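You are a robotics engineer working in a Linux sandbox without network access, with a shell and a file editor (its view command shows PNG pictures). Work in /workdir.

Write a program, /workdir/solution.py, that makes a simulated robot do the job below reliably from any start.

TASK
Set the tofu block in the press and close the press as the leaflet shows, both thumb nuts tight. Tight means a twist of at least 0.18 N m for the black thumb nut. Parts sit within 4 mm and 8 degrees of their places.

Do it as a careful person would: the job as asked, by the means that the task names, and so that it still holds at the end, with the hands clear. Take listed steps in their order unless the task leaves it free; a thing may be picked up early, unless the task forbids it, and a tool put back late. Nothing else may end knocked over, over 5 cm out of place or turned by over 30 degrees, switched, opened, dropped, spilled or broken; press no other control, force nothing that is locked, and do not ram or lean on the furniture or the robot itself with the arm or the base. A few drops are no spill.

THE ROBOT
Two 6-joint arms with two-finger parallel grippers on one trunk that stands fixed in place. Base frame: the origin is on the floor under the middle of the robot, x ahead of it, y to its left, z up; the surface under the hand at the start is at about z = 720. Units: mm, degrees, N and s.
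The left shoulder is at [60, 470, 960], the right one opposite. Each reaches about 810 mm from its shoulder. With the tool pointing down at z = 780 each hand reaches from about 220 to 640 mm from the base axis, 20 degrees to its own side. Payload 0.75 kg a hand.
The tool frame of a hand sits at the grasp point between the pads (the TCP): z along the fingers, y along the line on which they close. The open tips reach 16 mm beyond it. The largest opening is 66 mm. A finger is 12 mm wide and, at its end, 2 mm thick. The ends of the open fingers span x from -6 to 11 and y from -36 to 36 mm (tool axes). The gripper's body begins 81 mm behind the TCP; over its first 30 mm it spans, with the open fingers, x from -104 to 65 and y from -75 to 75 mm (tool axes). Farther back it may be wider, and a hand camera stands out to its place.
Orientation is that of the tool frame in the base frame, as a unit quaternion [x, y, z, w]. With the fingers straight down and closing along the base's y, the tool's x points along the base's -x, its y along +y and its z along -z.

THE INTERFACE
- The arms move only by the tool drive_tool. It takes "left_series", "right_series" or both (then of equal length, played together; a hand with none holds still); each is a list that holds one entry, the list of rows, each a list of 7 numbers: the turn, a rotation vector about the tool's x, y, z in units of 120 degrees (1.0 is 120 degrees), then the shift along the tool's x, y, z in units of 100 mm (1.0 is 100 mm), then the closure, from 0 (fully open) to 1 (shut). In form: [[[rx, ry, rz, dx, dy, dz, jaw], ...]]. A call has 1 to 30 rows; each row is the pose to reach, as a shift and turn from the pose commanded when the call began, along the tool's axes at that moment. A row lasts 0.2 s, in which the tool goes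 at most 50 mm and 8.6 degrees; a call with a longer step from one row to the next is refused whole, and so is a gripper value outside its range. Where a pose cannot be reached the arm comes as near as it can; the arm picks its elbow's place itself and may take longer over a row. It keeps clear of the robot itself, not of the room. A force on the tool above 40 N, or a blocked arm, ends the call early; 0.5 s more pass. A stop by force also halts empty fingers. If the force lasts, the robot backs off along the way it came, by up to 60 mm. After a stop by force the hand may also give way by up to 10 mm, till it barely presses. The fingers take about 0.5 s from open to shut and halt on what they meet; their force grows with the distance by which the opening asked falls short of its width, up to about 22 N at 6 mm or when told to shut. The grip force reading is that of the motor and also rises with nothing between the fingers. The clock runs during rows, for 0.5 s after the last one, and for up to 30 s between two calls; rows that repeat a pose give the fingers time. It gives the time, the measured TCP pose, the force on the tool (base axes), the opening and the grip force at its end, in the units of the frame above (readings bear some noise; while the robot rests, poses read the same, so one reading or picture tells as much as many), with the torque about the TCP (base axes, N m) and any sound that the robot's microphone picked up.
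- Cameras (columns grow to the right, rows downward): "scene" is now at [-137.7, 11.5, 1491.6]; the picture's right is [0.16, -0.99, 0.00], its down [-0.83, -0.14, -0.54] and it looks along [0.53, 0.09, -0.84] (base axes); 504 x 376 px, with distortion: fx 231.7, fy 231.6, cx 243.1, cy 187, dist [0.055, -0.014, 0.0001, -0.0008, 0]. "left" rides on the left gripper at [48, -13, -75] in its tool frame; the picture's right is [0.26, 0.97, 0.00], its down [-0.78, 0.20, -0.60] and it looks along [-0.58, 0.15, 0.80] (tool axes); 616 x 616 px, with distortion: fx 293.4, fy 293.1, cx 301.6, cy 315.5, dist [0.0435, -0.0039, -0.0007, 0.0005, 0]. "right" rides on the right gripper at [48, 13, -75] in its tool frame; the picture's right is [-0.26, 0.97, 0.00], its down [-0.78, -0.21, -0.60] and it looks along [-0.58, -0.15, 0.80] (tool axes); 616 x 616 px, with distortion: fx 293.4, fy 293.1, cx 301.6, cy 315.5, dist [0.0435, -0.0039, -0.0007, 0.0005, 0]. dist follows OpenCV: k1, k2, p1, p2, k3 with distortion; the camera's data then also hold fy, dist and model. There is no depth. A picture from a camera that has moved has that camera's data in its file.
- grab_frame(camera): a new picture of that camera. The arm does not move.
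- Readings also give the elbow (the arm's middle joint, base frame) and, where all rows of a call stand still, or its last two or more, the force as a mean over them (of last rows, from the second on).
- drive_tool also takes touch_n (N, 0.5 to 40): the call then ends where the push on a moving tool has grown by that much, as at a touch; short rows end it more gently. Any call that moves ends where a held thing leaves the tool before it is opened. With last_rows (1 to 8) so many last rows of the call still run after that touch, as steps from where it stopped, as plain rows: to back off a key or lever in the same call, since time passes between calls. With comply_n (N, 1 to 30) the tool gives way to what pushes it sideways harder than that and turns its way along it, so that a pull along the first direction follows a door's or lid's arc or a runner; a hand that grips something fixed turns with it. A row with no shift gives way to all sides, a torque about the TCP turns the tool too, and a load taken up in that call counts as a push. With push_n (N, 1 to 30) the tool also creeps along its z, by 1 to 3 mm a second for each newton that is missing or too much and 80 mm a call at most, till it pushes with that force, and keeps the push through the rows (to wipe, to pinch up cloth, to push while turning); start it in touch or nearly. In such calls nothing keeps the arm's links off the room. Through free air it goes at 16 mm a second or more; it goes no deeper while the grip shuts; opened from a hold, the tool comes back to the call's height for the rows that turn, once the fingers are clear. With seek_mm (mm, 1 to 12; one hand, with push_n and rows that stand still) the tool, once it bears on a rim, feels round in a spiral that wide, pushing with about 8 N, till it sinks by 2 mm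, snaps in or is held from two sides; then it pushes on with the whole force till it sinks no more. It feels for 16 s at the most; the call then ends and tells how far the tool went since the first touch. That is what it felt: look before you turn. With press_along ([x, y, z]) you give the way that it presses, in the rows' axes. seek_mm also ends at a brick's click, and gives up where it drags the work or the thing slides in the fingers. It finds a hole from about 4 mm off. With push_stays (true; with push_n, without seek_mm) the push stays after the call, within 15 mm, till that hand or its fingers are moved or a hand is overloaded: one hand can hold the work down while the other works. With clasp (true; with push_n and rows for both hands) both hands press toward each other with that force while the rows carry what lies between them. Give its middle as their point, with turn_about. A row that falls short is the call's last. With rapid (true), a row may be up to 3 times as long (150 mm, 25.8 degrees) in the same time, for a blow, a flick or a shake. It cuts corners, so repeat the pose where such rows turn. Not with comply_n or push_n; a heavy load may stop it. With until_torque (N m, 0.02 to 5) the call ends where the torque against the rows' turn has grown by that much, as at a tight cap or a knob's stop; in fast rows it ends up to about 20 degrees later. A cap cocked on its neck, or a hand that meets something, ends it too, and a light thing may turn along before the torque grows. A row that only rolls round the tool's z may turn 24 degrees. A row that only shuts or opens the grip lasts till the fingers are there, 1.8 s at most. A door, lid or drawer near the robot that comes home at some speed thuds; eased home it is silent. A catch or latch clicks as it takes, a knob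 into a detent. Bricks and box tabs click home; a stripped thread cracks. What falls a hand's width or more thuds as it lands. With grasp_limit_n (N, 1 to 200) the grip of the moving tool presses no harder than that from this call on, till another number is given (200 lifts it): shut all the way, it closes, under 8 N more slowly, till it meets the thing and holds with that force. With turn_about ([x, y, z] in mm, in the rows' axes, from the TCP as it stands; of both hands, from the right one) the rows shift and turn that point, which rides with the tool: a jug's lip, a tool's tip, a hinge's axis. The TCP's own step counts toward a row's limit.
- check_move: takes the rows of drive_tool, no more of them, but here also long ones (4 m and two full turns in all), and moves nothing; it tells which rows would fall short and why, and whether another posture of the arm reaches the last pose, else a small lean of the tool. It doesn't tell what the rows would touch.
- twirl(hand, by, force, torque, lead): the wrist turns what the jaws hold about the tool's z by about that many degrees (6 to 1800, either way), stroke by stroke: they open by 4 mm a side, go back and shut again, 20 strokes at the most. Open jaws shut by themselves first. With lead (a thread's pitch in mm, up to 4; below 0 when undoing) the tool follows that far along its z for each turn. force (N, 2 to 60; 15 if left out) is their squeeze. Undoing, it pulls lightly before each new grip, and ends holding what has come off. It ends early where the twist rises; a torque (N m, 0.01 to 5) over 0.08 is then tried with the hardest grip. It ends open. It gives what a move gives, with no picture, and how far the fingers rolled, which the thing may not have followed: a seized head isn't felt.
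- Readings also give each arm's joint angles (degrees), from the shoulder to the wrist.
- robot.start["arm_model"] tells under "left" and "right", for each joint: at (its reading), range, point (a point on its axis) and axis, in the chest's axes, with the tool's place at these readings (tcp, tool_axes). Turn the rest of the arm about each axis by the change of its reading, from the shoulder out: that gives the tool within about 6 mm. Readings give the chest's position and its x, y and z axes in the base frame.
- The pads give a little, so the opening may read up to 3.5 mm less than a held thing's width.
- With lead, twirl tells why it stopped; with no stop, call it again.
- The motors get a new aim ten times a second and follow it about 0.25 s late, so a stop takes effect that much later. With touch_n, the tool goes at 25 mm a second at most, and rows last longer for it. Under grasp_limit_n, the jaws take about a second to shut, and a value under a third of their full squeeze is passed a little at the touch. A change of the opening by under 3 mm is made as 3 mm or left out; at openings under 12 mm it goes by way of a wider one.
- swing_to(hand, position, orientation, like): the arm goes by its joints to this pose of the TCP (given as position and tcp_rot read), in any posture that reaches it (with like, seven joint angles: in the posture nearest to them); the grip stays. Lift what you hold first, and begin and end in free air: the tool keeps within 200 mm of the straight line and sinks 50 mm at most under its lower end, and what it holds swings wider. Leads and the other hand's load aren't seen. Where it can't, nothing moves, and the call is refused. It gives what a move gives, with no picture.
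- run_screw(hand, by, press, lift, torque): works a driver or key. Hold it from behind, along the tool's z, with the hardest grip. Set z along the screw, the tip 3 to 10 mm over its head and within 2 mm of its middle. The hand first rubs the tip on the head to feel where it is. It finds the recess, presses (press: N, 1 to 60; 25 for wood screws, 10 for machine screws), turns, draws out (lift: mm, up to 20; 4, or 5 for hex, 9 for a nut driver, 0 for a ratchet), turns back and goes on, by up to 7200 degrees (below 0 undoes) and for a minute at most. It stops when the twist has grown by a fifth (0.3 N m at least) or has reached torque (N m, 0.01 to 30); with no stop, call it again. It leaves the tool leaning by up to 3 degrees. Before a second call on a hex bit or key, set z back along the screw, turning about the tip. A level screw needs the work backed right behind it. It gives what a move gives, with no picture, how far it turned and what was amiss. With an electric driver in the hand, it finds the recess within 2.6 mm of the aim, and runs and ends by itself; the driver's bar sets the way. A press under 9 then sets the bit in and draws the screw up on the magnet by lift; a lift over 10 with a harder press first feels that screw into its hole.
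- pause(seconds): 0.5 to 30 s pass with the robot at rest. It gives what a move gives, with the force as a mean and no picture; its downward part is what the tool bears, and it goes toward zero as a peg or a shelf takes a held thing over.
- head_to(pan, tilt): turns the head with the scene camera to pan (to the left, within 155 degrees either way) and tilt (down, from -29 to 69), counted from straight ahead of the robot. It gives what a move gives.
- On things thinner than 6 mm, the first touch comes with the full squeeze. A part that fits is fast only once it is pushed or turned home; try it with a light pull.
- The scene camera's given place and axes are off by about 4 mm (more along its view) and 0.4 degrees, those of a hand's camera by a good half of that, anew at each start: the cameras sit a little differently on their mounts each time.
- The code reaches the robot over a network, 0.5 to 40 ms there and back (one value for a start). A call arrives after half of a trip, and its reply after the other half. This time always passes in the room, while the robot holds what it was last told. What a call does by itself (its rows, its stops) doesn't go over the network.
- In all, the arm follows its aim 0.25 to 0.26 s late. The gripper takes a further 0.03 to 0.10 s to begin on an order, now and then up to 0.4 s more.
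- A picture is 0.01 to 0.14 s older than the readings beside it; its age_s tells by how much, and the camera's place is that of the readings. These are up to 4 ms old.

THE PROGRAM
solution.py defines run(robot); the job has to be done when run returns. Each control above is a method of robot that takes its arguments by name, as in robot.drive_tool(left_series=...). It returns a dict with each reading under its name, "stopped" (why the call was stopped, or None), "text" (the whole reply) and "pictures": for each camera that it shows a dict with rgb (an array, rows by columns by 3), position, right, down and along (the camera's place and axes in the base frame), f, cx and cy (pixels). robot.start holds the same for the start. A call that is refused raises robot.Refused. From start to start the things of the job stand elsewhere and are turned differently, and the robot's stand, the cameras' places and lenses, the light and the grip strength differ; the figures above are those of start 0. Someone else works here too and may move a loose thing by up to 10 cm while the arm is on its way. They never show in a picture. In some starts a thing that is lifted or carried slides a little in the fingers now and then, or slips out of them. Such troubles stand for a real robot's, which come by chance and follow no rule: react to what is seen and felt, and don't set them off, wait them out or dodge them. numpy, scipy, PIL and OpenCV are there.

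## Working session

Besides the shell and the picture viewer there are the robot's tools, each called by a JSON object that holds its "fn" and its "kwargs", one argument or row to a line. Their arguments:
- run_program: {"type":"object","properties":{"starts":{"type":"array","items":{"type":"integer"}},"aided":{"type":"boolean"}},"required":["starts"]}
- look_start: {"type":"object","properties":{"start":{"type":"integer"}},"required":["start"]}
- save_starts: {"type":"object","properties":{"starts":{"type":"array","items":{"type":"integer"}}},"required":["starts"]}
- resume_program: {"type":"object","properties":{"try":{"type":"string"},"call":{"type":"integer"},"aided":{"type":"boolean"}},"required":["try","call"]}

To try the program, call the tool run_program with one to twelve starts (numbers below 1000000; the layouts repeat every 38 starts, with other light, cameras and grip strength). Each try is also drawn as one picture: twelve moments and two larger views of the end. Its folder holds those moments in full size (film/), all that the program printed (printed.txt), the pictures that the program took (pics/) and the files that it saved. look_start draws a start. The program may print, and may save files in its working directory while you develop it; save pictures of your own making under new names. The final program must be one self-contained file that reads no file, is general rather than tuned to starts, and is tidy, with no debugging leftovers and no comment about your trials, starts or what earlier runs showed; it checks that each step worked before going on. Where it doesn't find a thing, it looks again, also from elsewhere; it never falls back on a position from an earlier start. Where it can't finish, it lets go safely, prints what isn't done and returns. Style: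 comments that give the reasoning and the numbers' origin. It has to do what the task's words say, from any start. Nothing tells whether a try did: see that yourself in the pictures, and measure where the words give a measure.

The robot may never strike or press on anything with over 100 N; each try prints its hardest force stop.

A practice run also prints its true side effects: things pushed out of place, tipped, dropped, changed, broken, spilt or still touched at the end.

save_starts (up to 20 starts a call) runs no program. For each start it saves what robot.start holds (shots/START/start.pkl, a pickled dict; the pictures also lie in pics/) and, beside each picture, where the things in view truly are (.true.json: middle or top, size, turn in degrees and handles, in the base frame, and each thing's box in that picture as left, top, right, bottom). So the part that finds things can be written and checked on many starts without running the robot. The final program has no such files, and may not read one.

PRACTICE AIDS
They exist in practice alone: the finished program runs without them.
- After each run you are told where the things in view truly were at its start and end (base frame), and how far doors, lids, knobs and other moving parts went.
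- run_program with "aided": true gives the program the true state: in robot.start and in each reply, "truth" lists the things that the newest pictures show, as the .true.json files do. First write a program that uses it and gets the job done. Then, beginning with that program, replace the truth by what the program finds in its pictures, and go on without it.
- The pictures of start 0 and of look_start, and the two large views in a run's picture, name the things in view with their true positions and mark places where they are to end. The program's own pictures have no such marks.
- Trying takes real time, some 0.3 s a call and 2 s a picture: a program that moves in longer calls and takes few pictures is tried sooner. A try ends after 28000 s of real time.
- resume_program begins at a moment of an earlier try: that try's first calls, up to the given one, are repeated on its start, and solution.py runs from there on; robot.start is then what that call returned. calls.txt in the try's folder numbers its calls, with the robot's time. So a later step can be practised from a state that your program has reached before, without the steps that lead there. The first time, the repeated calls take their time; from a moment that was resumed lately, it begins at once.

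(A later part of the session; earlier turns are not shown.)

```bash
cd /workdir; cat src/c_shapes.py src/d_see.py
```

```text
# ---------------------------------------------------------------- what the things look like

# Each frame has its origin in the middle of the thing's underside, x along its length.
# The sizes were measured in pictures of the hand cameras.
POST_X, POST_TOP, FLOOR = 76.0, 107.0, 6.0
FOOT = 0.6                                                  # where a lower edge shows, in its own shadow

# Colour by which a thing differs from the grey around it (weights of red, green, blue).
GREEN, WOOD, CREAM = (-0.5, 1, -0.5), (0.7, 0, -0.7), (0.6, 0.5, -0.8)
LIGHT, DARK = (0.33, 0.33, 0.33), (-0.33, -0.33, -0.33)


def rectangle(half_x, half_y, x=0, y=0):
    return np.array([[1, 1], [-1, 1], [-1, -1], [1, -1]]) * [half_x, half_y] + np.array([x, y], float)


def circle(radius, x=0, y=0, n=24):
    a = np.arange(n) * 2 * np.pi / n
    return np.c_[x + radius * np.cos(a), y + radius * np.sin(a)]


def rounded(half_x, half_y, radius):
    arc = np.r_[circle(radius, n=16), [[radius, 0]]]
    return np.concatenate([corner + arc[4 * k:4 * k + 5]
                           for k, corner in enumerate(rectangle(half_x - radius, half_y - radius))])


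def level(outline, z):
    return np.c_[outline, np.full(len(outline), float(z))]


class Shape:
    """Sharp edges, round rods (whose outline depends on the view) and the convex solids that hide them."""

    def __init__(self, tone, toned_below=np.inf, shaded_below=-np.inf):
        self.tone, self.toned_below, self.shaded_below = np.array(tone, float), toned_below, shaded_below
        self.lines, self.rods, self.solids = [], [], []
        self.planes, self.firsts = np.zeros((0, 4)), []

    def path(self, points):
        points = np.array(points, float)
        self.lines += zip(points[:-1], points[1:])

    def loop(self, outline, z):
        self.path(level(np.r_[outline, outline[:1]], z))

    def rod(self, a, b, radius):
        self.rods.append((np.array(a, float), np.array(b, float), radius))

    def hull(self, points):
        self.solids.append(np.array(points, float))
        self.firsts.append(len(self.planes))
        self.planes = np.r_[self.planes, np.unique(ConvexHull(points).equations.round(5), axis=0)]
        corners = np.concatenate(self.solids)
        self.low, self.high = corners.min(0), corners.max(0)

    def prism(self, outline, z0, z1):
        self.hull(np.r_[level(outline, z0), level(outline, z1)])

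    def box(self, outline, z0, z1, uprights=True):
        self.loop(outline, z0)
        self.loop(outline, z1)
        if uprights:
            self.lines += zip(level(outline, z0), level(outline, z1))
        self.prism(outline, z0, z1)

    def edges(self, eye):
        """Start and end of each edge, with the rods' outlines as seen from the eye."""
        outlines = []
        for a, b, radius in self.rods:
            axis = unit(b - a)
            toward = eye - a - axis * ((eye - a) @ axis)
            near = min(radius / np.linalg.norm(toward), 1.0)
            aside = np.cross(axis, unit(toward)) * np.sqrt(1 - near * near)
            outlines += [np.array([a, b]) + radius * (near * unit(toward) + k * aside) for k in (1, -1)]
        return np.array(self.lines + outlines)

    def cast(self, T, rays):
        """How far rays from the origin go till they hit the shape at the pose T."""
        eye, rays = inv(T)[:3, 3], rays @ T[:3, :3]
        middle = (self.low + self.high) / 2 - eye
        near = middle @ middle - np.maximum(rays @ middle, 0) ** 2 < np.sum((self.high - self.low) ** 2) / 4
        distance = np.full(len(rays), np.inf)
        if near.any():
            rate = rays[near] @ self.planes[:, :3].T + 1e-12
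            t = -(self.planes[:, :3] @ eye + self.planes[:, 3]) / rate
            enter = np.maximum.reduceat(np.where(rate < 0, t, 0), self.firsts, axis=1)
            leave = np.minimum.reduceat(np.where(rate > 0, t, np.inf), self.firsts, axis=1)
            distance[near] = np.where(enter < leave, enter, np.inf).min(1)
        return distance

    def distance(self, points):
        """About how far the nearest of some points is from the solids (below 0: inside)."""
        points = points[np.all((points > self.low - 30) & (points < self.high + 30), axis=1)]
        return np.maximum.reduceat(points @ self.planes[:, :3].T + self.planes[:, 3], self.firsts, axis=1).min(initial=30)

    @cached_property
    def cloud(self):
        """Points about 4 mm apart along the solids' edges and across their faces."""
        points = []
        for solid in self.solids:
            for triangle in solid[ConvexHull(solid).simplices]:
                points += [np.linspace(a, b, 2 + int(np.linalg.norm(b - a) / 4)) for a, b in zip(triangle, triangle[[1, 2, 0]])]
        points = np.concatenate(points)
        return points[np.unique((points / 3).round(), axis=0, return_index=True)[1]]


def gap(a, T, b, U):
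    """Room between the shape a at the pose T and the shape b at U, up to 30 mm."""
    if np.linalg.norm(T[:3, 3] - U[:3, 3]) > 30 + sum(np.linalg.norm(np.maximum(-s.low, s.high)) for s in (a, b)):
        return 30
    return min(a.distance(apply(inv(T) @ U, b.cloud)), b.distance(apply(inv(U) @ T, a.cloud)))


def rests_shape():
    """The two rests of the cross bar, in the frame of the board on which they are fixed."""
    s = Shape(DARK)
    for x in (180, 270):
        s.box(rectangle(5, 30, x, 30), 9, 19)
    return s


def board_shape():
    s = rests_shape()
    s.box(rounded(340, 165, 16), 1.4, 9, uprights=False)
    return s


def base_shape():
    s = Shape(GREEN, toned_below=20)                        # the posts above that are steel
    outline, rim = rounded(100, 58, 8), 18.6
    s.loop(outline, 1)
    s.loop(outline, rim)
    s.loop(rounded(96.1, 54.1, 1.5), rim)
    s.prism(outline, 0, FLOOR)
    for k in (1, -1):
        s.prism(outline[k * outline[:, 0] > 95], 0, rim)
        s.prism(outline[k * outline[:, 1] > 53], 0, rim)
        x = k * POST_X
        s.rod((x, 0, 14), (x, 0, 105), 4)
        s.loop(circle(3, x, n=12), 106)
        s.hull(np.r_[level(circle(3.9, x, n=12), 0), level(circle(3.9, x, n=12), 105), level(circle(3, x, n=12), 106)])
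        s.loop(circle(7.7, x), 14)
        s.prism(circle(7.7, x, n=12), 0, 14)
        for rib in (rectangle(2.85, 16, k * 57), rectangle(10, 2.85, k * 34, 37), rectangle(10, 2.85, k * 34, -37)):
            s.box(rib, 6.5, 12.3)
    return s


def basket_shape():
    s = Shape(LIGHT)
    wall, slot, sill, top = 2.85, 16.1, 14, 46
    s.loop(rectangle(53, 33), FOOT)
    s.lines += zip(level(rectangle(53, 33), FOOT), level(rectangle(53, 33), top))
    s.prism(rectangle(53, 33), FOOT, 3)
    for k in (1, -1):
        s.prism(rectangle(wall / 2, 33, k * (53 - wall / 2)), FOOT, top)
        s.prism(rectangle(53, wall / 2, 0, k * (33 - wall / 2)), FOOT, sill)
        for j in (1, -1):
            s.prism(rectangle((53 - slot) / 2, wall / 2, k * (53 + slot) / 2, j * (33 - wall / 2)), FOOT, top)
        for x, y in ((53, 33), (53 - wall, 33 - wall)):
            half = [(0, y, sill), (k * slot, y, sill), (k * slot, y, top), (k * x, y, top)]
            s.path(half + [(a, -b, c) for a, b, c in half[::-1]])
    return s


def tofu_shape(width=56):
    s = Shape(CREAM)
    r = 2.4
    corners = rectangle(48 - r, width / 2 - r)
    for a, b in zip(corners, np.roll(corners, -1, 0)):
        s.rod((*a, r), (*b, r), r)
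        s.rod((*a, 36 - r), (*b, 36 - r), r)
        s.rod((*a, r), (*a, 36 - r), r)
    ways = grid(*[(-1, 0, 1)] * 3)
    s.hull((np.r_[level(corners, r), level(corners, 36 - r)][:, None] + r * unit(ways)).reshape(-1, 3))
    return s


def plate_shape():
    s = Shape(GREEN)
    s.box(rectangle(49.1, 29.1), 1, 6)
    s.box(rectangle(29.7, 7.7), 6, 27.3)
    return s


def bar_shape():
    s = Shape(WOOD)
    s.box(rectangle(94, 15), FOOT, 12)
    for k in (1, -1):
        s.loop(circle(5, k * POST_X), 12)
    return s


def collar_shape():
    s = Shape(LIGHT, shaded_below=9)                        # its wall may be darker than the table
    s.box(circle(12.08, n=32), FOOT, 10, uprights=False)
    s.loop(circle(4.5), 10)
    s.rod((0, 0, FOOT), (0, 0, 10), 12.08)
    return s


def nut_shape():
    """A knob with six lobes on a round boss; its x points at a dale between two lobes."""
    s = Shape(DARK)
    ring = circle(1, n=48)
    radius = 17 - 0.95 * np.cos(np.arange(48) * np.pi / 4)[:, None]
    s.loop(ring * radius, 8)
    s.loop(ring * radius, 20.7)
    s.loop(ring * (radius - 1.9), 23.2)
    s.loop(circle(11.7), FOOT)
    s.rod((0, 0, FOOT), (0, 0, 8), 11.7)
    for x, y in circle(13, n=12)[1::2]:
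        s.rod((x, y, 8), (x, y, 20.7), 5)
        s.prism(circle(4.9, x, y, 12), 8, 20.7)
    s.hull(np.r_[level(circle(15.9), 8), level(circle(15.9), 20.7), level(circle(14), 23.2)])
    s.prism(circle(11.6), FOOT, 8)
    return s


def fingers_shape(opening):
    """Both fingers in the tool's frame: a thin wedge each, with a knuckle behind it."""
    s = Shape(DARK)
    tip, toe, heel = (8.07, 2.36, 15.75), (8.07, 0, 15.75), (-1.7, 0, 15.75)
    ridge, back = (18.28, 24.16, -35), (-23.76, 6.08, -45.2)
    wedge = [tip, toe, heel, ridge, (18.3, 5.5, -35), (-29, 7.4, -59), (-29, 27, -59), (18, 7.4, -59), (18, 27, -59)]
    knuckle = [(x, y, z) for y in (7, 27.5) for x, z in
               ((18.5, -37), (25.2, -44.5), (27.3, -50), (26.5, -55), (19, -61), (18, -81), (-22, -81), (-22, -59))]
    for side in (1, -1):
        def placed(points):
            return (np.array(points, float) + [0, opening / 2, 0]) * [1, side, 1]

        s.path(placed([ridge, tip]))
        s.path(placed([toe, heel, back]))
        s.hull(placed(wedge))
        s.hull(placed(knuckle))
    return s


@cache
def hand_shape(opening):
    """The fingers with the gripper's body, as the robot's description bounds it."""
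    s = fingers_shape(opening)
    s.prism(rectangle(84.5, 75, -19.5), -111, -81)
    s.prism(rectangle(22, 36, 48), -100, -62)               # the camera, on either hand
    return s


# ---------------------------------------------------------------- fitting a shape to a picture

class Picture:
    """A picture, with the poses (in the camera's frame) of all that may hide something in it."""

    def __init__(self, data):
        self.image = cv2.GaussianBlur(data['rgb'].astype(np.float32), (0, 0), 0.6)
        self.image *= 125 / np.percentile(self.image[::4, ::4], 60)
        self.log = np.log(self.image + 12)
        some = self.log[::4, ::4].reshape(-1, 3)
        balanced = self.log - np.median(some - some.mean(1, keepdims=True), axis=0)
        self.hue = np.maximum(balanced.max(2) - balanced.min(2) - 0.12, 0)
        self.focal, self.centre = np.array([data['f'], data['fy']]), np.array([data['cx'], data['cy']])
        self.dist = data['dist']
        self.size = np.array(self.image.shape[1::-1])
        self.blocks, self.rises = [], {}

    def project(self, points):
        depth = np.maximum(points[..., 2], 1.0)
        x, y = np.clip(points[..., 0] / depth, -2, 2), np.clip(points[..., 1] / depth, -2, 2)
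        k1, k2, p1, p2 = self.dist[:4]
        r2 = x * x + y * y
        gain = 1 + k1 * r2 + k2 * r2 * r2
        return self.centre + self.focal * np.stack([x * gain + 2 * p1 * x * y + p2 * (r2 + 2 * x * x),
                                                    y * gain + p1 * (r2 + 2 * y * y) + 2 * p2 * x * y], -1)

    def inside(self, pixels, margin=4):
        return np.all((pixels > margin) & (pixels < self.size - 1 - margin), axis=-1)

    def hidden(self, rays):
        """How far the rays go till something else is in their way."""
        return np.min([np.full(len(rays), np.inf)] + [shape.cast(T, rays) for shape, T in self.blocks], axis=0)

    def samples(self, shape, T, gap=4):
        """Points on the edges that can be seen, about gap pixels apart: in the shape's frame, as
        pixels, with the edge's normal in the picture, and with the side (1, -1) on which the thing
        lies where the edge is part of its outline (else 0)."""
        edges = shape.edges(inv(T)[:3, 3])
        ends = apply(T, edges)
        length = np.linalg.norm(edges[:, 1] - edges[:, 0], axis=1) * self.focal[0] / np.maximum(ends[:, :, 2].mean(1), 60)
        total = np.cumsum(length)
        along = np.arange(gap / 2, total[-1], gap)
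        which = np.searchsorted(total, along)
        way = edges[which, 1] - edges[which, 0]
        own = edges[which, 1] - way * ((total[which] - along) / length[which])[:, None]
        points = apply(T, own)
        keep = (points[:, 2] > 15) & self.inside(self.project(points))
        own, points, which, way = own[keep], points[keep], which[keep], unit(way[keep]) @ T[:3, :3].T
        pixels = self.project(points)
        normals = unit(self.project(points + 0.1 * way) - pixels)[:, ::-1] * [-1, 1]
        aside = unit(np.cross(points, way))
        aside *= np.sign(np.sum((self.project(points + 0.1 * aside) - pixels) * normals, axis=1))[:, None]

        # A ray just to each side of the edge tells what lies there.
        distance = np.linalg.norm(points, axis=1)
        step = aside * np.maximum(0.35, distance / 400)[:, None]
        rays = unit(np.r_[points + step, points - step])
        wide = unit(np.r_[points + 4 * step, points - 4 * step])
        mine, others = shape.cast(T, rays).reshape(2, -1), self.hidden(wide).reshape(2, -1)
        beyond = mine.max(0) - distance
        keep = (others.min(0) > distance - 4) & (beyond > np.where(which < len(shape.lines), -0.8, 4))
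        side = (np.isfinite(mine[0]).astype(int) - np.isfinite(mine[1])) * (own[:, 2] < shape.toned_below)
        return own[keep], pixels[keep], normals[keep], side[keep]

    def feature(self, tone):
        """How much of a thing's colour each pixel has, whatever the strength of the light."""
        colour = self.log @ np.array(tone, np.float32)
        return colour - self.hue if tone[0] == tone[1] == tone[2] else colour      # white and black have no hue

    def mottle(self, T, height):
        """How unevenly bright a palm's breadth about the pose T is, at some height over it."""
        pixels = self.project(apply(T, level(grid(span(36, 3), span(18, 3)), height)))
        columns, rows = np.clip(pixels, 0, self.size - 1).astype(int).T
        return np.ptp(np.percentile(self.log[rows, columns].mean(1), [10, 90]))

    def rates(self, T, own, normals):
        """How far edge points go along their normals in the picture as the shape shifts and turns."""
        points = apply(T, own)
        rate = normals * self.focal / points[:, 2:]
        rate = np.c_[rate, -np.sum(rate * points[:, :2], axis=1) / points[:, 2]] @ T[:3, :3]
        return np.c_[rate, np.radians(np.cross(own, rate))]

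    def rise(self, tone, blur):
        """Which way a thing's colour rises at each pixel; of length 1 where it does so steeply."""
        key = (*tone, round(blur, 1))
        if key not in self.rises:
            smooth = cv2.GaussianBlur(self.feature(tone), (0, 0), blur)
            rise = np.dstack([cv2.Sobel(smooth, -1, 1, 0), cv2.Sobel(smooth, -1, 0, 1)]) * blur / 3
            self.rises = {key: rise / (np.linalg.norm(rise, axis=2, keepdims=True) + 0.06)}
        return self.rises[key]

    def scan(self, shape, T, moves, blur, costs=0):
        """Of some small moves from the pose T, the one that lays the shape's outline best on a rise
        of its colour. Returns a score (1 at most) and the pose."""
        own, _, normals, side = self.samples(shape, T, 2 * blur)
        own, normals = own[side != 0], (normals * side[:, None])[side != 0]
        if len(own) < 5:
            return 0, None
        points = apply(T, own + moves[:, None, :3] + np.cross(np.radians(moves[:, None, 3:]), own))
        found = cv2.remap(self.rise(shape.tone, blur), self.project(points).astype(np.float32), None, cv2.INTER_LINEAR)
        score = np.sum(found * normals, axis=(1, 2)) / (len(own) + 3) - costs
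        return (score.max(), T @ from_six(moves[score.argmax()])) if score.max() > 0 else (0, None)

    def near(self, shape, T, spread):
        """Scan for a shape about the pose T, as far as the covariance of that pose allows: along
        the four ways in which its doubt shows most in the picture, from coarse to fine."""
        own, _, normals, side = self.samples(shape, T, 5)
        if np.count_nonzero(side) < 6:
            return None
        root = np.linalg.cholesky(spread)
        _, pixels, ways = np.linalg.svd(self.rates(T, own, normals)[side != 0] @ root, full_matrices=False)
        pixels, ways = pixels[:4] / np.sqrt(np.count_nonzero(side)), ways[:4] @ root.T
        halves, centre = 3 * pixels + 1, np.zeros(4)
        while True:
            step = max(1.0, halves[0] / 12, halves.prod() ** 0.25 / 4)
            sigmas = centre + grid(*[span(half, step) for half in halves]) / pixels
            _, best = self.scan(shape, T, sigmas @ ways, 1.3 * step, 0.01 * np.sum(sigmas ** 2, axis=1))
            if best is None or step < 1.6:
                return best
            centre = np.linalg.lstsq(ways.T, to_six(inv(T) @ best), rcond=None)[0]
            halves = np.minimum(halves, 2 * step)

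    def snap(self, shape, pixels, normals, side, reach):
        """Offset along each normal to the likeliest edge in the picture, and whether there is one."""
        steps = np.arange(-reach - 1, reach + 1.01, 0.5)
        profile = 0
        for k in (-1, 0, 1):
            grid = (pixels + k * normals[:, ::-1] * [1, -1])[:, None] + steps[:, None] * normals[:, None]
            profile = profile + cv2.remap(self.image, grid.astype(np.float32), None, cv2.INTER_LINEAR,
                                          borderMode=cv2.BORDER_REPLICATE) / 3
        change = profile[:, 2:] - profile[:, :-2]
        toned = (np.log(profile[:, 2:] + 12) - np.log(profile[:, :-2] + 12)) @ shape.tone * side[:, None]
        strength = np.linalg.norm(change, axis=2) + (100 * np.maximum(toned, 0) if shape.tone.min() < 0 < shape.tone.max() else 0)
        a, b, c = strength[:, :-2], strength[:, 1:-1], strength[:, 2:]
        right_way = (side[:, None] == 0) | (toned[:, 1:-1] > 0.008)
        offset = steps[2:-2] + 0.25 * (a - c) / np.minimum(a - 2 * b + c, -1e-6)
        score = np.where((b >= a) & (b > c) & (b > 4.5) & right_way,
                         np.sqrt(b) * np.exp(-(np.clip(offset, -99, 99) / reach) ** 2), 0)
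        best = np.arange(len(score)), score.argmax(1)
        return offset[best], score[best] > 0

    def fit(self, shape, expected, spread, start=None, reaches=(6, 4, 3, 2)):
        """Pose of a shape whose edges best match the picture, given where it is expected and the
        covariance of that. Also returns the information that the picture holds on the pose, and the
        share of the edges that matched. None if too little of it is in view."""
        T, stiffness = expected if start is None else start, np.linalg.inv(spread)
        for reach in reaches:
            own, pixels, normals, side = self.samples(shape, T, 3 if reach < 4 else 5)
            if np.count_nonzero(side) < 10:
                return None
            offset, found = self.snap(shape, pixels, normals, side * (own[:, 2] > shape.shaded_below), reach)
            if reach > 4:
                found &= side != 0
            goal = pixels + normals * (offset * found)[:, None]
            for _ in range(4):
                points = apply(T, own)
                miss = np.sum((self.project(points) - goal) * normals, axis=1)
                rate = self.rates(T, own, normals)
                # Neighbours err alike, so many points count less than their number; the shapes
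                # are true to about 0.2 mm, which matters close by.
                weight = found / (1 + (miss / (0.25 * reach)) ** 2) / (0.5 + (0.2 * self.focal[0] / points[:, 2]) ** 2)
                weight *= 150 / (150 + found.sum())
                information = rate.T @ (rate * weight[:, None])
                T = T @ from_six(-np.linalg.solve(information + stiffness, rate.T @ (weight * miss)
                                                  + stiffness @ to_six(inv(expected) @ T)))
        good = found & (np.abs(miss) < 0.7 + 0.2 * self.focal[0] / points[:, 2])
        return T, information, 0.75 * good[side != 0].mean() + 0.25 * good.mean()
```

```bash
cd /workdir; cat src/e_world.py
```

```text
# ---------------------------------------------------------------- where things and hands truly are

TABLE, BOARD_TOP = 720.0, 729.0
# Shape, and the turn after which the thing looks the same (0: any).
KINDS = {'board': (board_shape, 360), 'base': (base_shape, 180), 'bar': (bar_shape, 180), 'basket': (basket_shape, 180),
         'tofu': (tofu_shape, 180), 'plate': (plate_shape, 180), 'nut': (nut_shape, 60), 'collar': (collar_shape, 0)}

# An arm's errors and their standard deviations: the joints' zeros, the part of these that changes
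# from pose to pose, the sag under the arm's weight, and the camera's seat on the hand.
ZERO, SLACK, SAG, SEAT = slice(0, 6), slice(6, 12), slice(12, 18), slice(18, 24)
ARM_DOUBT = np.array([1, 1.5, 1.5, 2.5, 2.5, 2.5] + [0.12, 0.15, 0.2, 0.2, 0.2, 0.2]
                     + [0, 0.5, 0.5, 0.5, 0.5, 0] + [2.5, 2, 3, 0.25, 0.25, 0.25])


class Thing:
    def __init__(self, kind, first):
        self.kind, self.slot = kind, slice(first, first + 6)
        self.shape, self.period = KINDS[kind][0](), KINDS[kind][1]
        self.T = None                                       # pose in the parent's frame, once it is found
        self.parent = None                                  # None for the room, an arm, or another thing
        self.seen = False                                   # in the newest picture
        self.sure = False                                   # a hand camera has confirmed it
        self.post = None                                    # once it is in the press: -1 or 1 on a post, else 0
        self.came_from = self.bound_for = None              # where it was last taken up, and where it was to go
        self.twist = 0.0                                    # what a nut has withstood (N m)

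    def proof(self):
        """The share of its edges that must match at first sight. The tofu's bare outline all but fits the basket, too."""
        return 0.85 if self.kind == 'tofu' and self.parent is None else 0.72


class World:
    """A Kalman filter over the arms' errors and the things' poses, fed by the hand cameras."""

    def __init__(self, robot):
        self.robot = robot
        self.left, self.right = self.arms = [Arm(robot, 'left'), Arm(robot, 'right')]
        kinds = ['base', 'board', 'bar', 'plate', 'tofu', 'basket', 'nut', 'nut', 'collar', 'collar']
        self.things = [Thing(kind, 48 + 6 * n) for n, kind in enumerate(kinds)]
        self.base, self.board, self.bar, self.plate, self.tofu, self.basket = self.things[:6]
        self.nuts, self.collars = self.things[6:8], self.things[8:]
        self.x = np.zeros(48 + 6 * len(kinds))
        self.P = np.diag(np.r_[ARM_DOUBT, ARM_DOUBT, np.zeros(6 * len(kinds))] ** 2)
        for n, arm in enumerate(self.arms):
            data = robot.start['pictures'][arm.side]
            axes = Rotation.from_matrix(np.c_[data['right'], data['down'], data['along']]).as_matrix()
            arm.slot, arm.looked_from = slice(24 * n, 24 * n + 24), arm.q
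            arm.seat = inv(forward(arm.side, arm.q)) @ pose(data['position'], axes)

    # -- poses

    def joint_error(self, arm, q, x=None):
        e = (self.x if x is None else x)[arm.slot]
        return e[ZERO] + e[SLACK] + e[SAG] * gravity(q)

    def tool(self, arm, x=None):
        return forward(arm.side, arm.q + self.joint_error(arm, arm.q, x))

    def camera(self, arm, x=None):
        return self.tool(arm, x) @ from_six((self.x if x is None else x)[arm.slot][SEAT]) @ arm.seat

    def where(self, body, x=None):
        if body is None or isinstance(body, Arm):
            return np.eye(4) if body is None else self.tool(body, x)
        return self.where(body.parent, x) @ body.T @ from_six((self.x if x is None else x)[body.slot])

    def known(self):
        return [thing for thing in self.things if thing.T is not None]

    def put(self, thing, T, doubt, parent=None):
        """Start anew on a thing: it is at T in the room, give or take doubt, and moves with parent."""
        thing.parent, thing.T = parent, inv(self.where(parent)) @ T
        self.x[thing.slot], self.P[thing.slot], self.P[:, thing.slot] = 0, 0, 0
        self.loosen(thing, doubt)

    def loosen(self, thing, doubt):
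        self.P[thing.slot, thing.slot] += np.diag(np.square(doubt, dtype=float))

    # -- the filter

    def linear(self, arm, body):
        """A body's pose in an arm's camera, and how that changes with the filter's state."""
        T = inv(self.camera(arm)) @ self.where(body)
        used, link = set(range(arm.slot.start, arm.slot.stop)), body
        while link is not None:
            used |= set(range(link.slot.start, link.slot.stop))
            link = None if isinstance(link, Arm) else link.parent
        rate = np.zeros((6, len(self.x)))
        for k in used:
            x = self.x.copy()
            x[k] += 0.01
            rate[:, k] = to_six(inv(T) @ inv(self.camera(arm, x)) @ self.where(body, x)) / 0.01
        return T, rate

    def measure(self, picture, arm, body, shape, start=None, reaches=(6, 4, 3, 2), least=0.62):
        """Fit a body in the picture. If its edges match, and the pose is a likely one, learn from it."""
        expected, rate = self.linear(arm, body)
        spread = rate @ self.P @ rate.T + 1e-6 * np.eye(6)
        if start is None:
            start = picture.near(shape, expected, spread)
        result = None if start is None else picture.fit(shape, expected, spread, start, reaches)
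        if result is None:
            return False
        T, information, matched = result
        change = to_six(inv(expected) @ T)
        self.last = (matched, change @ np.linalg.solve(spread, change))
        if matched < least or change @ np.linalg.solve(spread, change) > 40:
            return False
        before = self.x.copy()
        for again in range(3):
            self.x = before + self.P @ rate.T @ np.linalg.solve(spread, change + rate @ (self.x - before))
            if np.abs(change).max() < 1.5:
                break
            expected, rate = self.linear(arm, body)
            spread, change = rate @ self.P @ rate.T + 1e-6 * np.eye(6), to_six(inv(expected) @ T)
        gain = self.P @ rate.T
        self.P -= gain @ np.linalg.solve(np.eye(6) + information @ spread, information) @ gain.T
        self.P = (self.P + self.P.T) / 2
        for thing in self.known():
            thing.T = thing.T @ from_six(self.x[thing.slot])
            self.x[thing.slot] = 0
        return True

    def calibrate(self, arm, data):
        """Find the camera's seat from the outline of the open fingers."""
        picture, fingers = Picture(data), fingers_shape(arm.opening)
        T = inv(self.camera(arm)) @ self.tool(arm)
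        _, start = picture.scan(fingers, T, grid(span(7, 0.7), span(6, 0.7), span(9, 1), [0], [0], [0]), 2)
        return self.measure(picture, arm, arm, fingers, start, (5, 4, 3, 2), 0.8)

    def stage(self, picture, arm, thing, riders=True):
        """Tell the picture what may hide the thing, with or without what rides on it."""
        view = inv(self.camera(arm))
        picture.blocks = [(picture.fingers, view @ self.tool(arm))] + [
            (other.shape, view @ self.where(other)) for other in self.known()
            if other.sure and other not in (thing, self.board) and (riders or other.parent is not thing)]

    def observe(self, arm, data):
        """Take in a picture: follow up all known things in it."""
        keep = 0.9 * np.exp(-np.abs(arm.q - arm.looked_from).max() / 25)
        arm.looked_from, slack = arm.q, np.arange(len(self.x))[arm.slot][SLACK]
        self.x[slack] *= keep
        self.P[slack] *= keep
        self.P[:, slack] *= keep
        self.P[slack, slack] += (1 - keep ** 2) * ARM_DOUBT[SLACK] ** 2
        picture = Picture(data)
        picture.fingers = fingers_shape(arm.opening)
        for thing in self.things:
            thing.seen, thing.last = False, None
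        for good in (0.85, 0):                              # the plain matches first: they steady the doubtful ones
            for thing in self.known():
                if not thing.seen and self.large(picture, thing, inv(self.camera(arm)) @ self.where(thing)):
                    self.stage(picture, arm, thing)
                    self.last = None
                    thing.seen = self.measure(picture, arm, thing, thing.shape, least=max(good, 0.62 if thing.sure else thing.proof()))
                    thing.sure |= thing.seen
                    thing.last = self.last
        return picture

    # -- finding things

    def resting(self, thing, place, yaw):
        """The poses in which a thing may lie about a place, each with its doubt."""
        x, y = place[:2]
        if thing is self.board:
            return [(flat(x, y, TABLE, yaw), [4, 4, 0.1, 0.02, 0.02, 1])]
        if thing is self.base:
            return [(flat(x, y, BOARD_TOP, yaw), [8, 8, 0.1, 0.03, 0.03, 8])]
        if thing is self.bar:                               # on its rests, or beside them
            return [(flat(x, y, BOARD_TOP + 9, yaw), [8, 8, 3, 0.5, 0.5, 8])]
        outward = -unit(slopes(lambda p: self.on_board(p[None]), place)[0])
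        over = -self.on_board(place)
        radius = np.max(apply(flat(0, 0, 0, yaw), thing.shape.cloud[thing.shape.cloud[:, 2] < 3]) @ outward)
        found = [(flat(x, y, z, yaw), [8, 8, 0.3, 0.2, 0.2, 8])
                 for z, fits in ((BOARD_TOP, over < 8), (TABLE, over > radius - 8)) if fits]
        if -8 < over < radius + 8:                          # tipped over the board's edge, with its rim on the table
            sine = (BOARD_TOP - TABLE) / (radius + np.clip(over, 3, radius))
            tipped = from_six(np.r_[x, y, TABLE + radius * sine, np.cross([0, 0, 1], outward) * np.degrees(np.arcsin(sine))])
            found.append((tipped @ flat(0, 0, 0, yaw), [8, 8, 3, 6, 6, 8]))
        return found

    def on_board(self, points):
        """How far points lie within the board's outline."""
        return np.min([340, 165] - np.abs(apply(inv(self.where(self.board)), points)[..., :2]), axis=-1)

    def blobs(self, picture, view, thing):
        """Places where a patch of the thing's size and colour stands out, each with how plainly."""
        core = thing.shape.high[1]
        radius = np.linalg.norm(thing.shape.high[:2]) if thing.period > 60 else core
        cell = 4.0 if radius > 90 else 2.5
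        xs, ys = 430 + span(270, cell), span(300 if thing is self.base else 560, cell)
        points = level(grid(xs, ys), BOARD_TOP + min(thing.shape.high[2] / 2, 20))
        seen = apply(view, points)
        pixels = picture.project(seen)
        valid = picture.inside(pixels)
        valid[valid] = picture.hidden(unit(seen[valid])) > np.linalg.norm(seen[valid], axis=1) + 25
        valid = cv2.erode(valid.reshape(len(xs), -1).astype(np.float32), np.ones((5, 5)))
        colour = cv2.remap(picture.feature(thing.shape.tone), pixels.reshape(len(xs), -1, 2).astype(np.float32), None, cv2.INTER_LINEAR)

        # Keep only what is narrower than the thing, with board and table each on its own level.
        square, parts = np.ones((2 * int((1.3 * core + 8) / cell) + 1,) * 2), [valid > 0]
        if self.board.T is not None:
            eye = inv(view)[:3, 3]
            inside = self.on_board(eye + (points - eye) * (BOARD_TOP - eye[2]) / (points[0, 2] - eye[2])).reshape(valid.shape)
            parts = [(valid > 0) & (inside > 0), (valid > 0) & (inside <= 0)]
        ground = [cv2.dilate(cv2.erode(np.where(part, cv2.GaussianBlur(colour, (0, 0), 1), 9), square), square) for part in parts]
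        colour = np.select(parts, [np.maximum(colour - g, 0) for g in ground])
        x, y = np.meshgrid(span(1.2 * radius + 14, cell), span(1.2 * radius + 14, cell))
        r = np.hypot(x, y)

        def mean(where):
            kernel = where.astype(np.float32) / where.sum()
            share = cv2.filter2D(valid, -1, kernel, borderType=cv2.BORDER_CONSTANT)
            return cv2.filter2D(colour * valid, -1, kernel, borderType=cv2.BORDER_CONSTANT) / (share + 1e-3), share

        # The patch must stand out from each side; a strip in the picture does so from two only.
        middle, share = mean(r <= core)
        ring = (r > 1.1 * radius + 4) & (r < 1.2 * radius + 14)
        sides = [mean(ring & (a > 2 * np.abs(b))) for a, b in ((x, y), (-x, y), (y, x), (-y, x))]
        score = (middle - np.max([value * (part > 0.2) for value, part in sides], axis=0)) * share * (share > 0.45)
        if self.board.T is not None:                        # the leaflet and other tables lie beyond these bounds
            own = apply(inv(self.where(self.board)), points)
            score *= np.all(np.abs(own[:, :2]) < [460, 190], axis=1).reshape(score.shape)
        peaks = (score == cv2.dilate(score, np.ones((13, 13)))) & (score > 0.015)
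        return sorted(zip(score[peaks], points[peaks.ravel()]), key=lambda pair: -pair[0])[:4]

    def candidates(self, picture, view, thing):
        """Score, pose and doubt of each place at which the picture seems to show a thing, the best first."""
        if thing is self.board:                             # the press stands on it, both along the table
            places, reach, size = [(1, self.where(self.base)[:3, 3])], 150, 150
            yaws = np.arange(-96, -83, 1)
        elif thing is self.base and thing.T is not None:    # it has been moved; its ends must not be mixed up
            places, reach, size = [(1, self.where(thing)[:3, 3])], 125, 230
            yaws = yaw_of(self.where(thing)) + span(60, 4)
        else:
            size = 2 * np.linalg.norm(thing.shape.high[:2])
            places, reach = self.blobs(picture, view, thing), 0.25 * size + 2
            yaws = np.arange(0, thing.period or 1, 5 if thing.period > 60 else 10)
        found = []
        for plain, place in places:
            pixel = np.linalg.norm(apply(view, place)) / picture.focal[0]
            blur = max(0.8, 0.02 * size / pixel)
            shifts = span(reach, 1.2 * blur * pixel)
            moves = grid(shifts, shifts, [0], [0], [0], [0])
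            scans = [(*picture.scan(thing.shape, view @ T, moves, blur), doubt)
                     for yaw in yaws for T, doubt in self.resting(thing, place, yaw)]
            score, T, doubt = max(scans, key=lambda scan: scan[0])
            if T is not None:
                found.append((score * plain / (plain + 0.3), inv(view) @ T, doubt))
        return sorted(found, key=lambda candidate: -candidate[0])

    def overview(self, data):
        """Find what is missing in a picture of the head camera. That is too coarse for a fit, and
        its errors of place and axes shift all that it finds alike."""
        picture = Picture(data)
        view = inv(pose(data['position'], np.c_[data['right'], data['down'], data['along']]))
        common = np.zeros((len(self.x), 2))
        for thing in self.things:
            if thing.T is None and (thing is self.base or self.base.T is not None):
                picture.blocks = [(other.shape, view @ self.where(other)) for other in self.known() if other is not self.board]
                for score, T, doubt in self.candidates(picture, view, thing):
                    # Both may look white, but the tofu's top is even, and the basket's is not.
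                    rival = self.basket if picture.mottle(view @ T, 40) < 0.16 else self.tofu
                    if score > 0.07 and thing is not rival and not self.clashes(thing, T):
                        self.put(thing, T, [4, 4, *doubt[2:]])
                        common[thing.slot.start:thing.slot.start + 3] = T[:2, :3].T * [8, 6]
                        break
        self.P += common @ common.T

    def find(self, picture, arm, thing):
        """Search a hand camera's picture for a thing that isn't known, or isn't where it was."""
        view, kept = inv(self.camera(arm)), (thing.T, thing.parent, self.P.copy())

        def guesses():
            if thing.post:                                  # on its post's axis, or else only nudged
                yield self.where(thing), [0.2, 0.2, 3, 0.3, 0.3, 20], thing.parent
            elif thing.T is not None:
                yield self.where(thing), [5, 5, 3, 4, 4, 6] if thing.parent else [5, 5, 0.3, 0.2, 0.2, 6], thing.parent
            self.stage(picture, arm, thing, riders=False)
            yield from [(T, doubt, None) for score, T, doubt in self.candidates(picture, view, thing) if score > 0.05
                        and self.in_view(picture, thing, view @ T) > 0.6
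                        and not any(other.sure for other in self.clashes(thing, T))]

        for guess in guesses():
            self.put(thing, *guess)
            self.stage(picture, arm, thing)
            if self.measure(picture, arm, thing, thing.shape, least=thing.proof()):
                thing.seen = thing.sure = True
                thing.post = thing.post if thing.parent else None
                for other in self.clashes(thing, self.where(thing)):
                    other.T = other.T if other.sure or other.parent or other is self.base else None
                return True
            thing.T, thing.parent, self.P = kept[0], kept[1], kept[2].copy()
        return False

    def review(self, picture, arm):
        """Search the picture for all loose things that are missing, or not where it should show them."""
        for thing in self.things:
            if thing.seen or thing.parent in self.arms or (thing.sure and thing.post is not None) \
                    or (thing is not self.base and self.base.T is None):
                continue
            self.stage(picture, arm, thing, riders=False)
            T = None if thing.T is None or thing is self.board else inv(self.camera(arm)) @ self.where(thing)
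            due = T is not None and self.in_view(picture, thing, T) > 0.8
            if (due or not thing.sure) and not self.find(picture, arm, thing) and due and np.linalg.norm(T[:3, 3]) < 320:
                thing.T, thing.sure = thing.T if thing.sure or thing.parent or thing is self.base else None, False

    def large(self, picture, thing, T):
        """Does the thing, at the pose T in the camera, show large enough to be told?"""
        return thing.shape.high[1] * picture.focal[0] / np.linalg.norm(T[:3, 3]) > 7.5

    def in_view(self, picture, thing, T):
        """Share of a thing's top, at the pose T in the camera, that the picture would show."""
        shape = thing.shape
        points = apply(T, level(grid(*np.linspace(shape.low, shape.high, 7).T[:2]), min(shape.high[2], 30)))
        return self.large(picture, thing, T) * np.mean(picture.inside(picture.project(points))
                                                       & (picture.hidden(unit(points)) > np.linalg.norm(points, axis=1)))

    def clashes(self, thing, T):
        """The known things in whose middle the thing would be at T."""
        def within(other):
            own = apply(inv(self.where(other)), T[:3, 3])
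            return np.all(np.abs(own[:2]) < other.shape.high[:2] + 6) and -12 < own[2] < other.shape.high[2] - 3

        return [other for other in self.known()
                if self.board not in (thing, other) and thing not in (other, other.parent) and within(other)]
```

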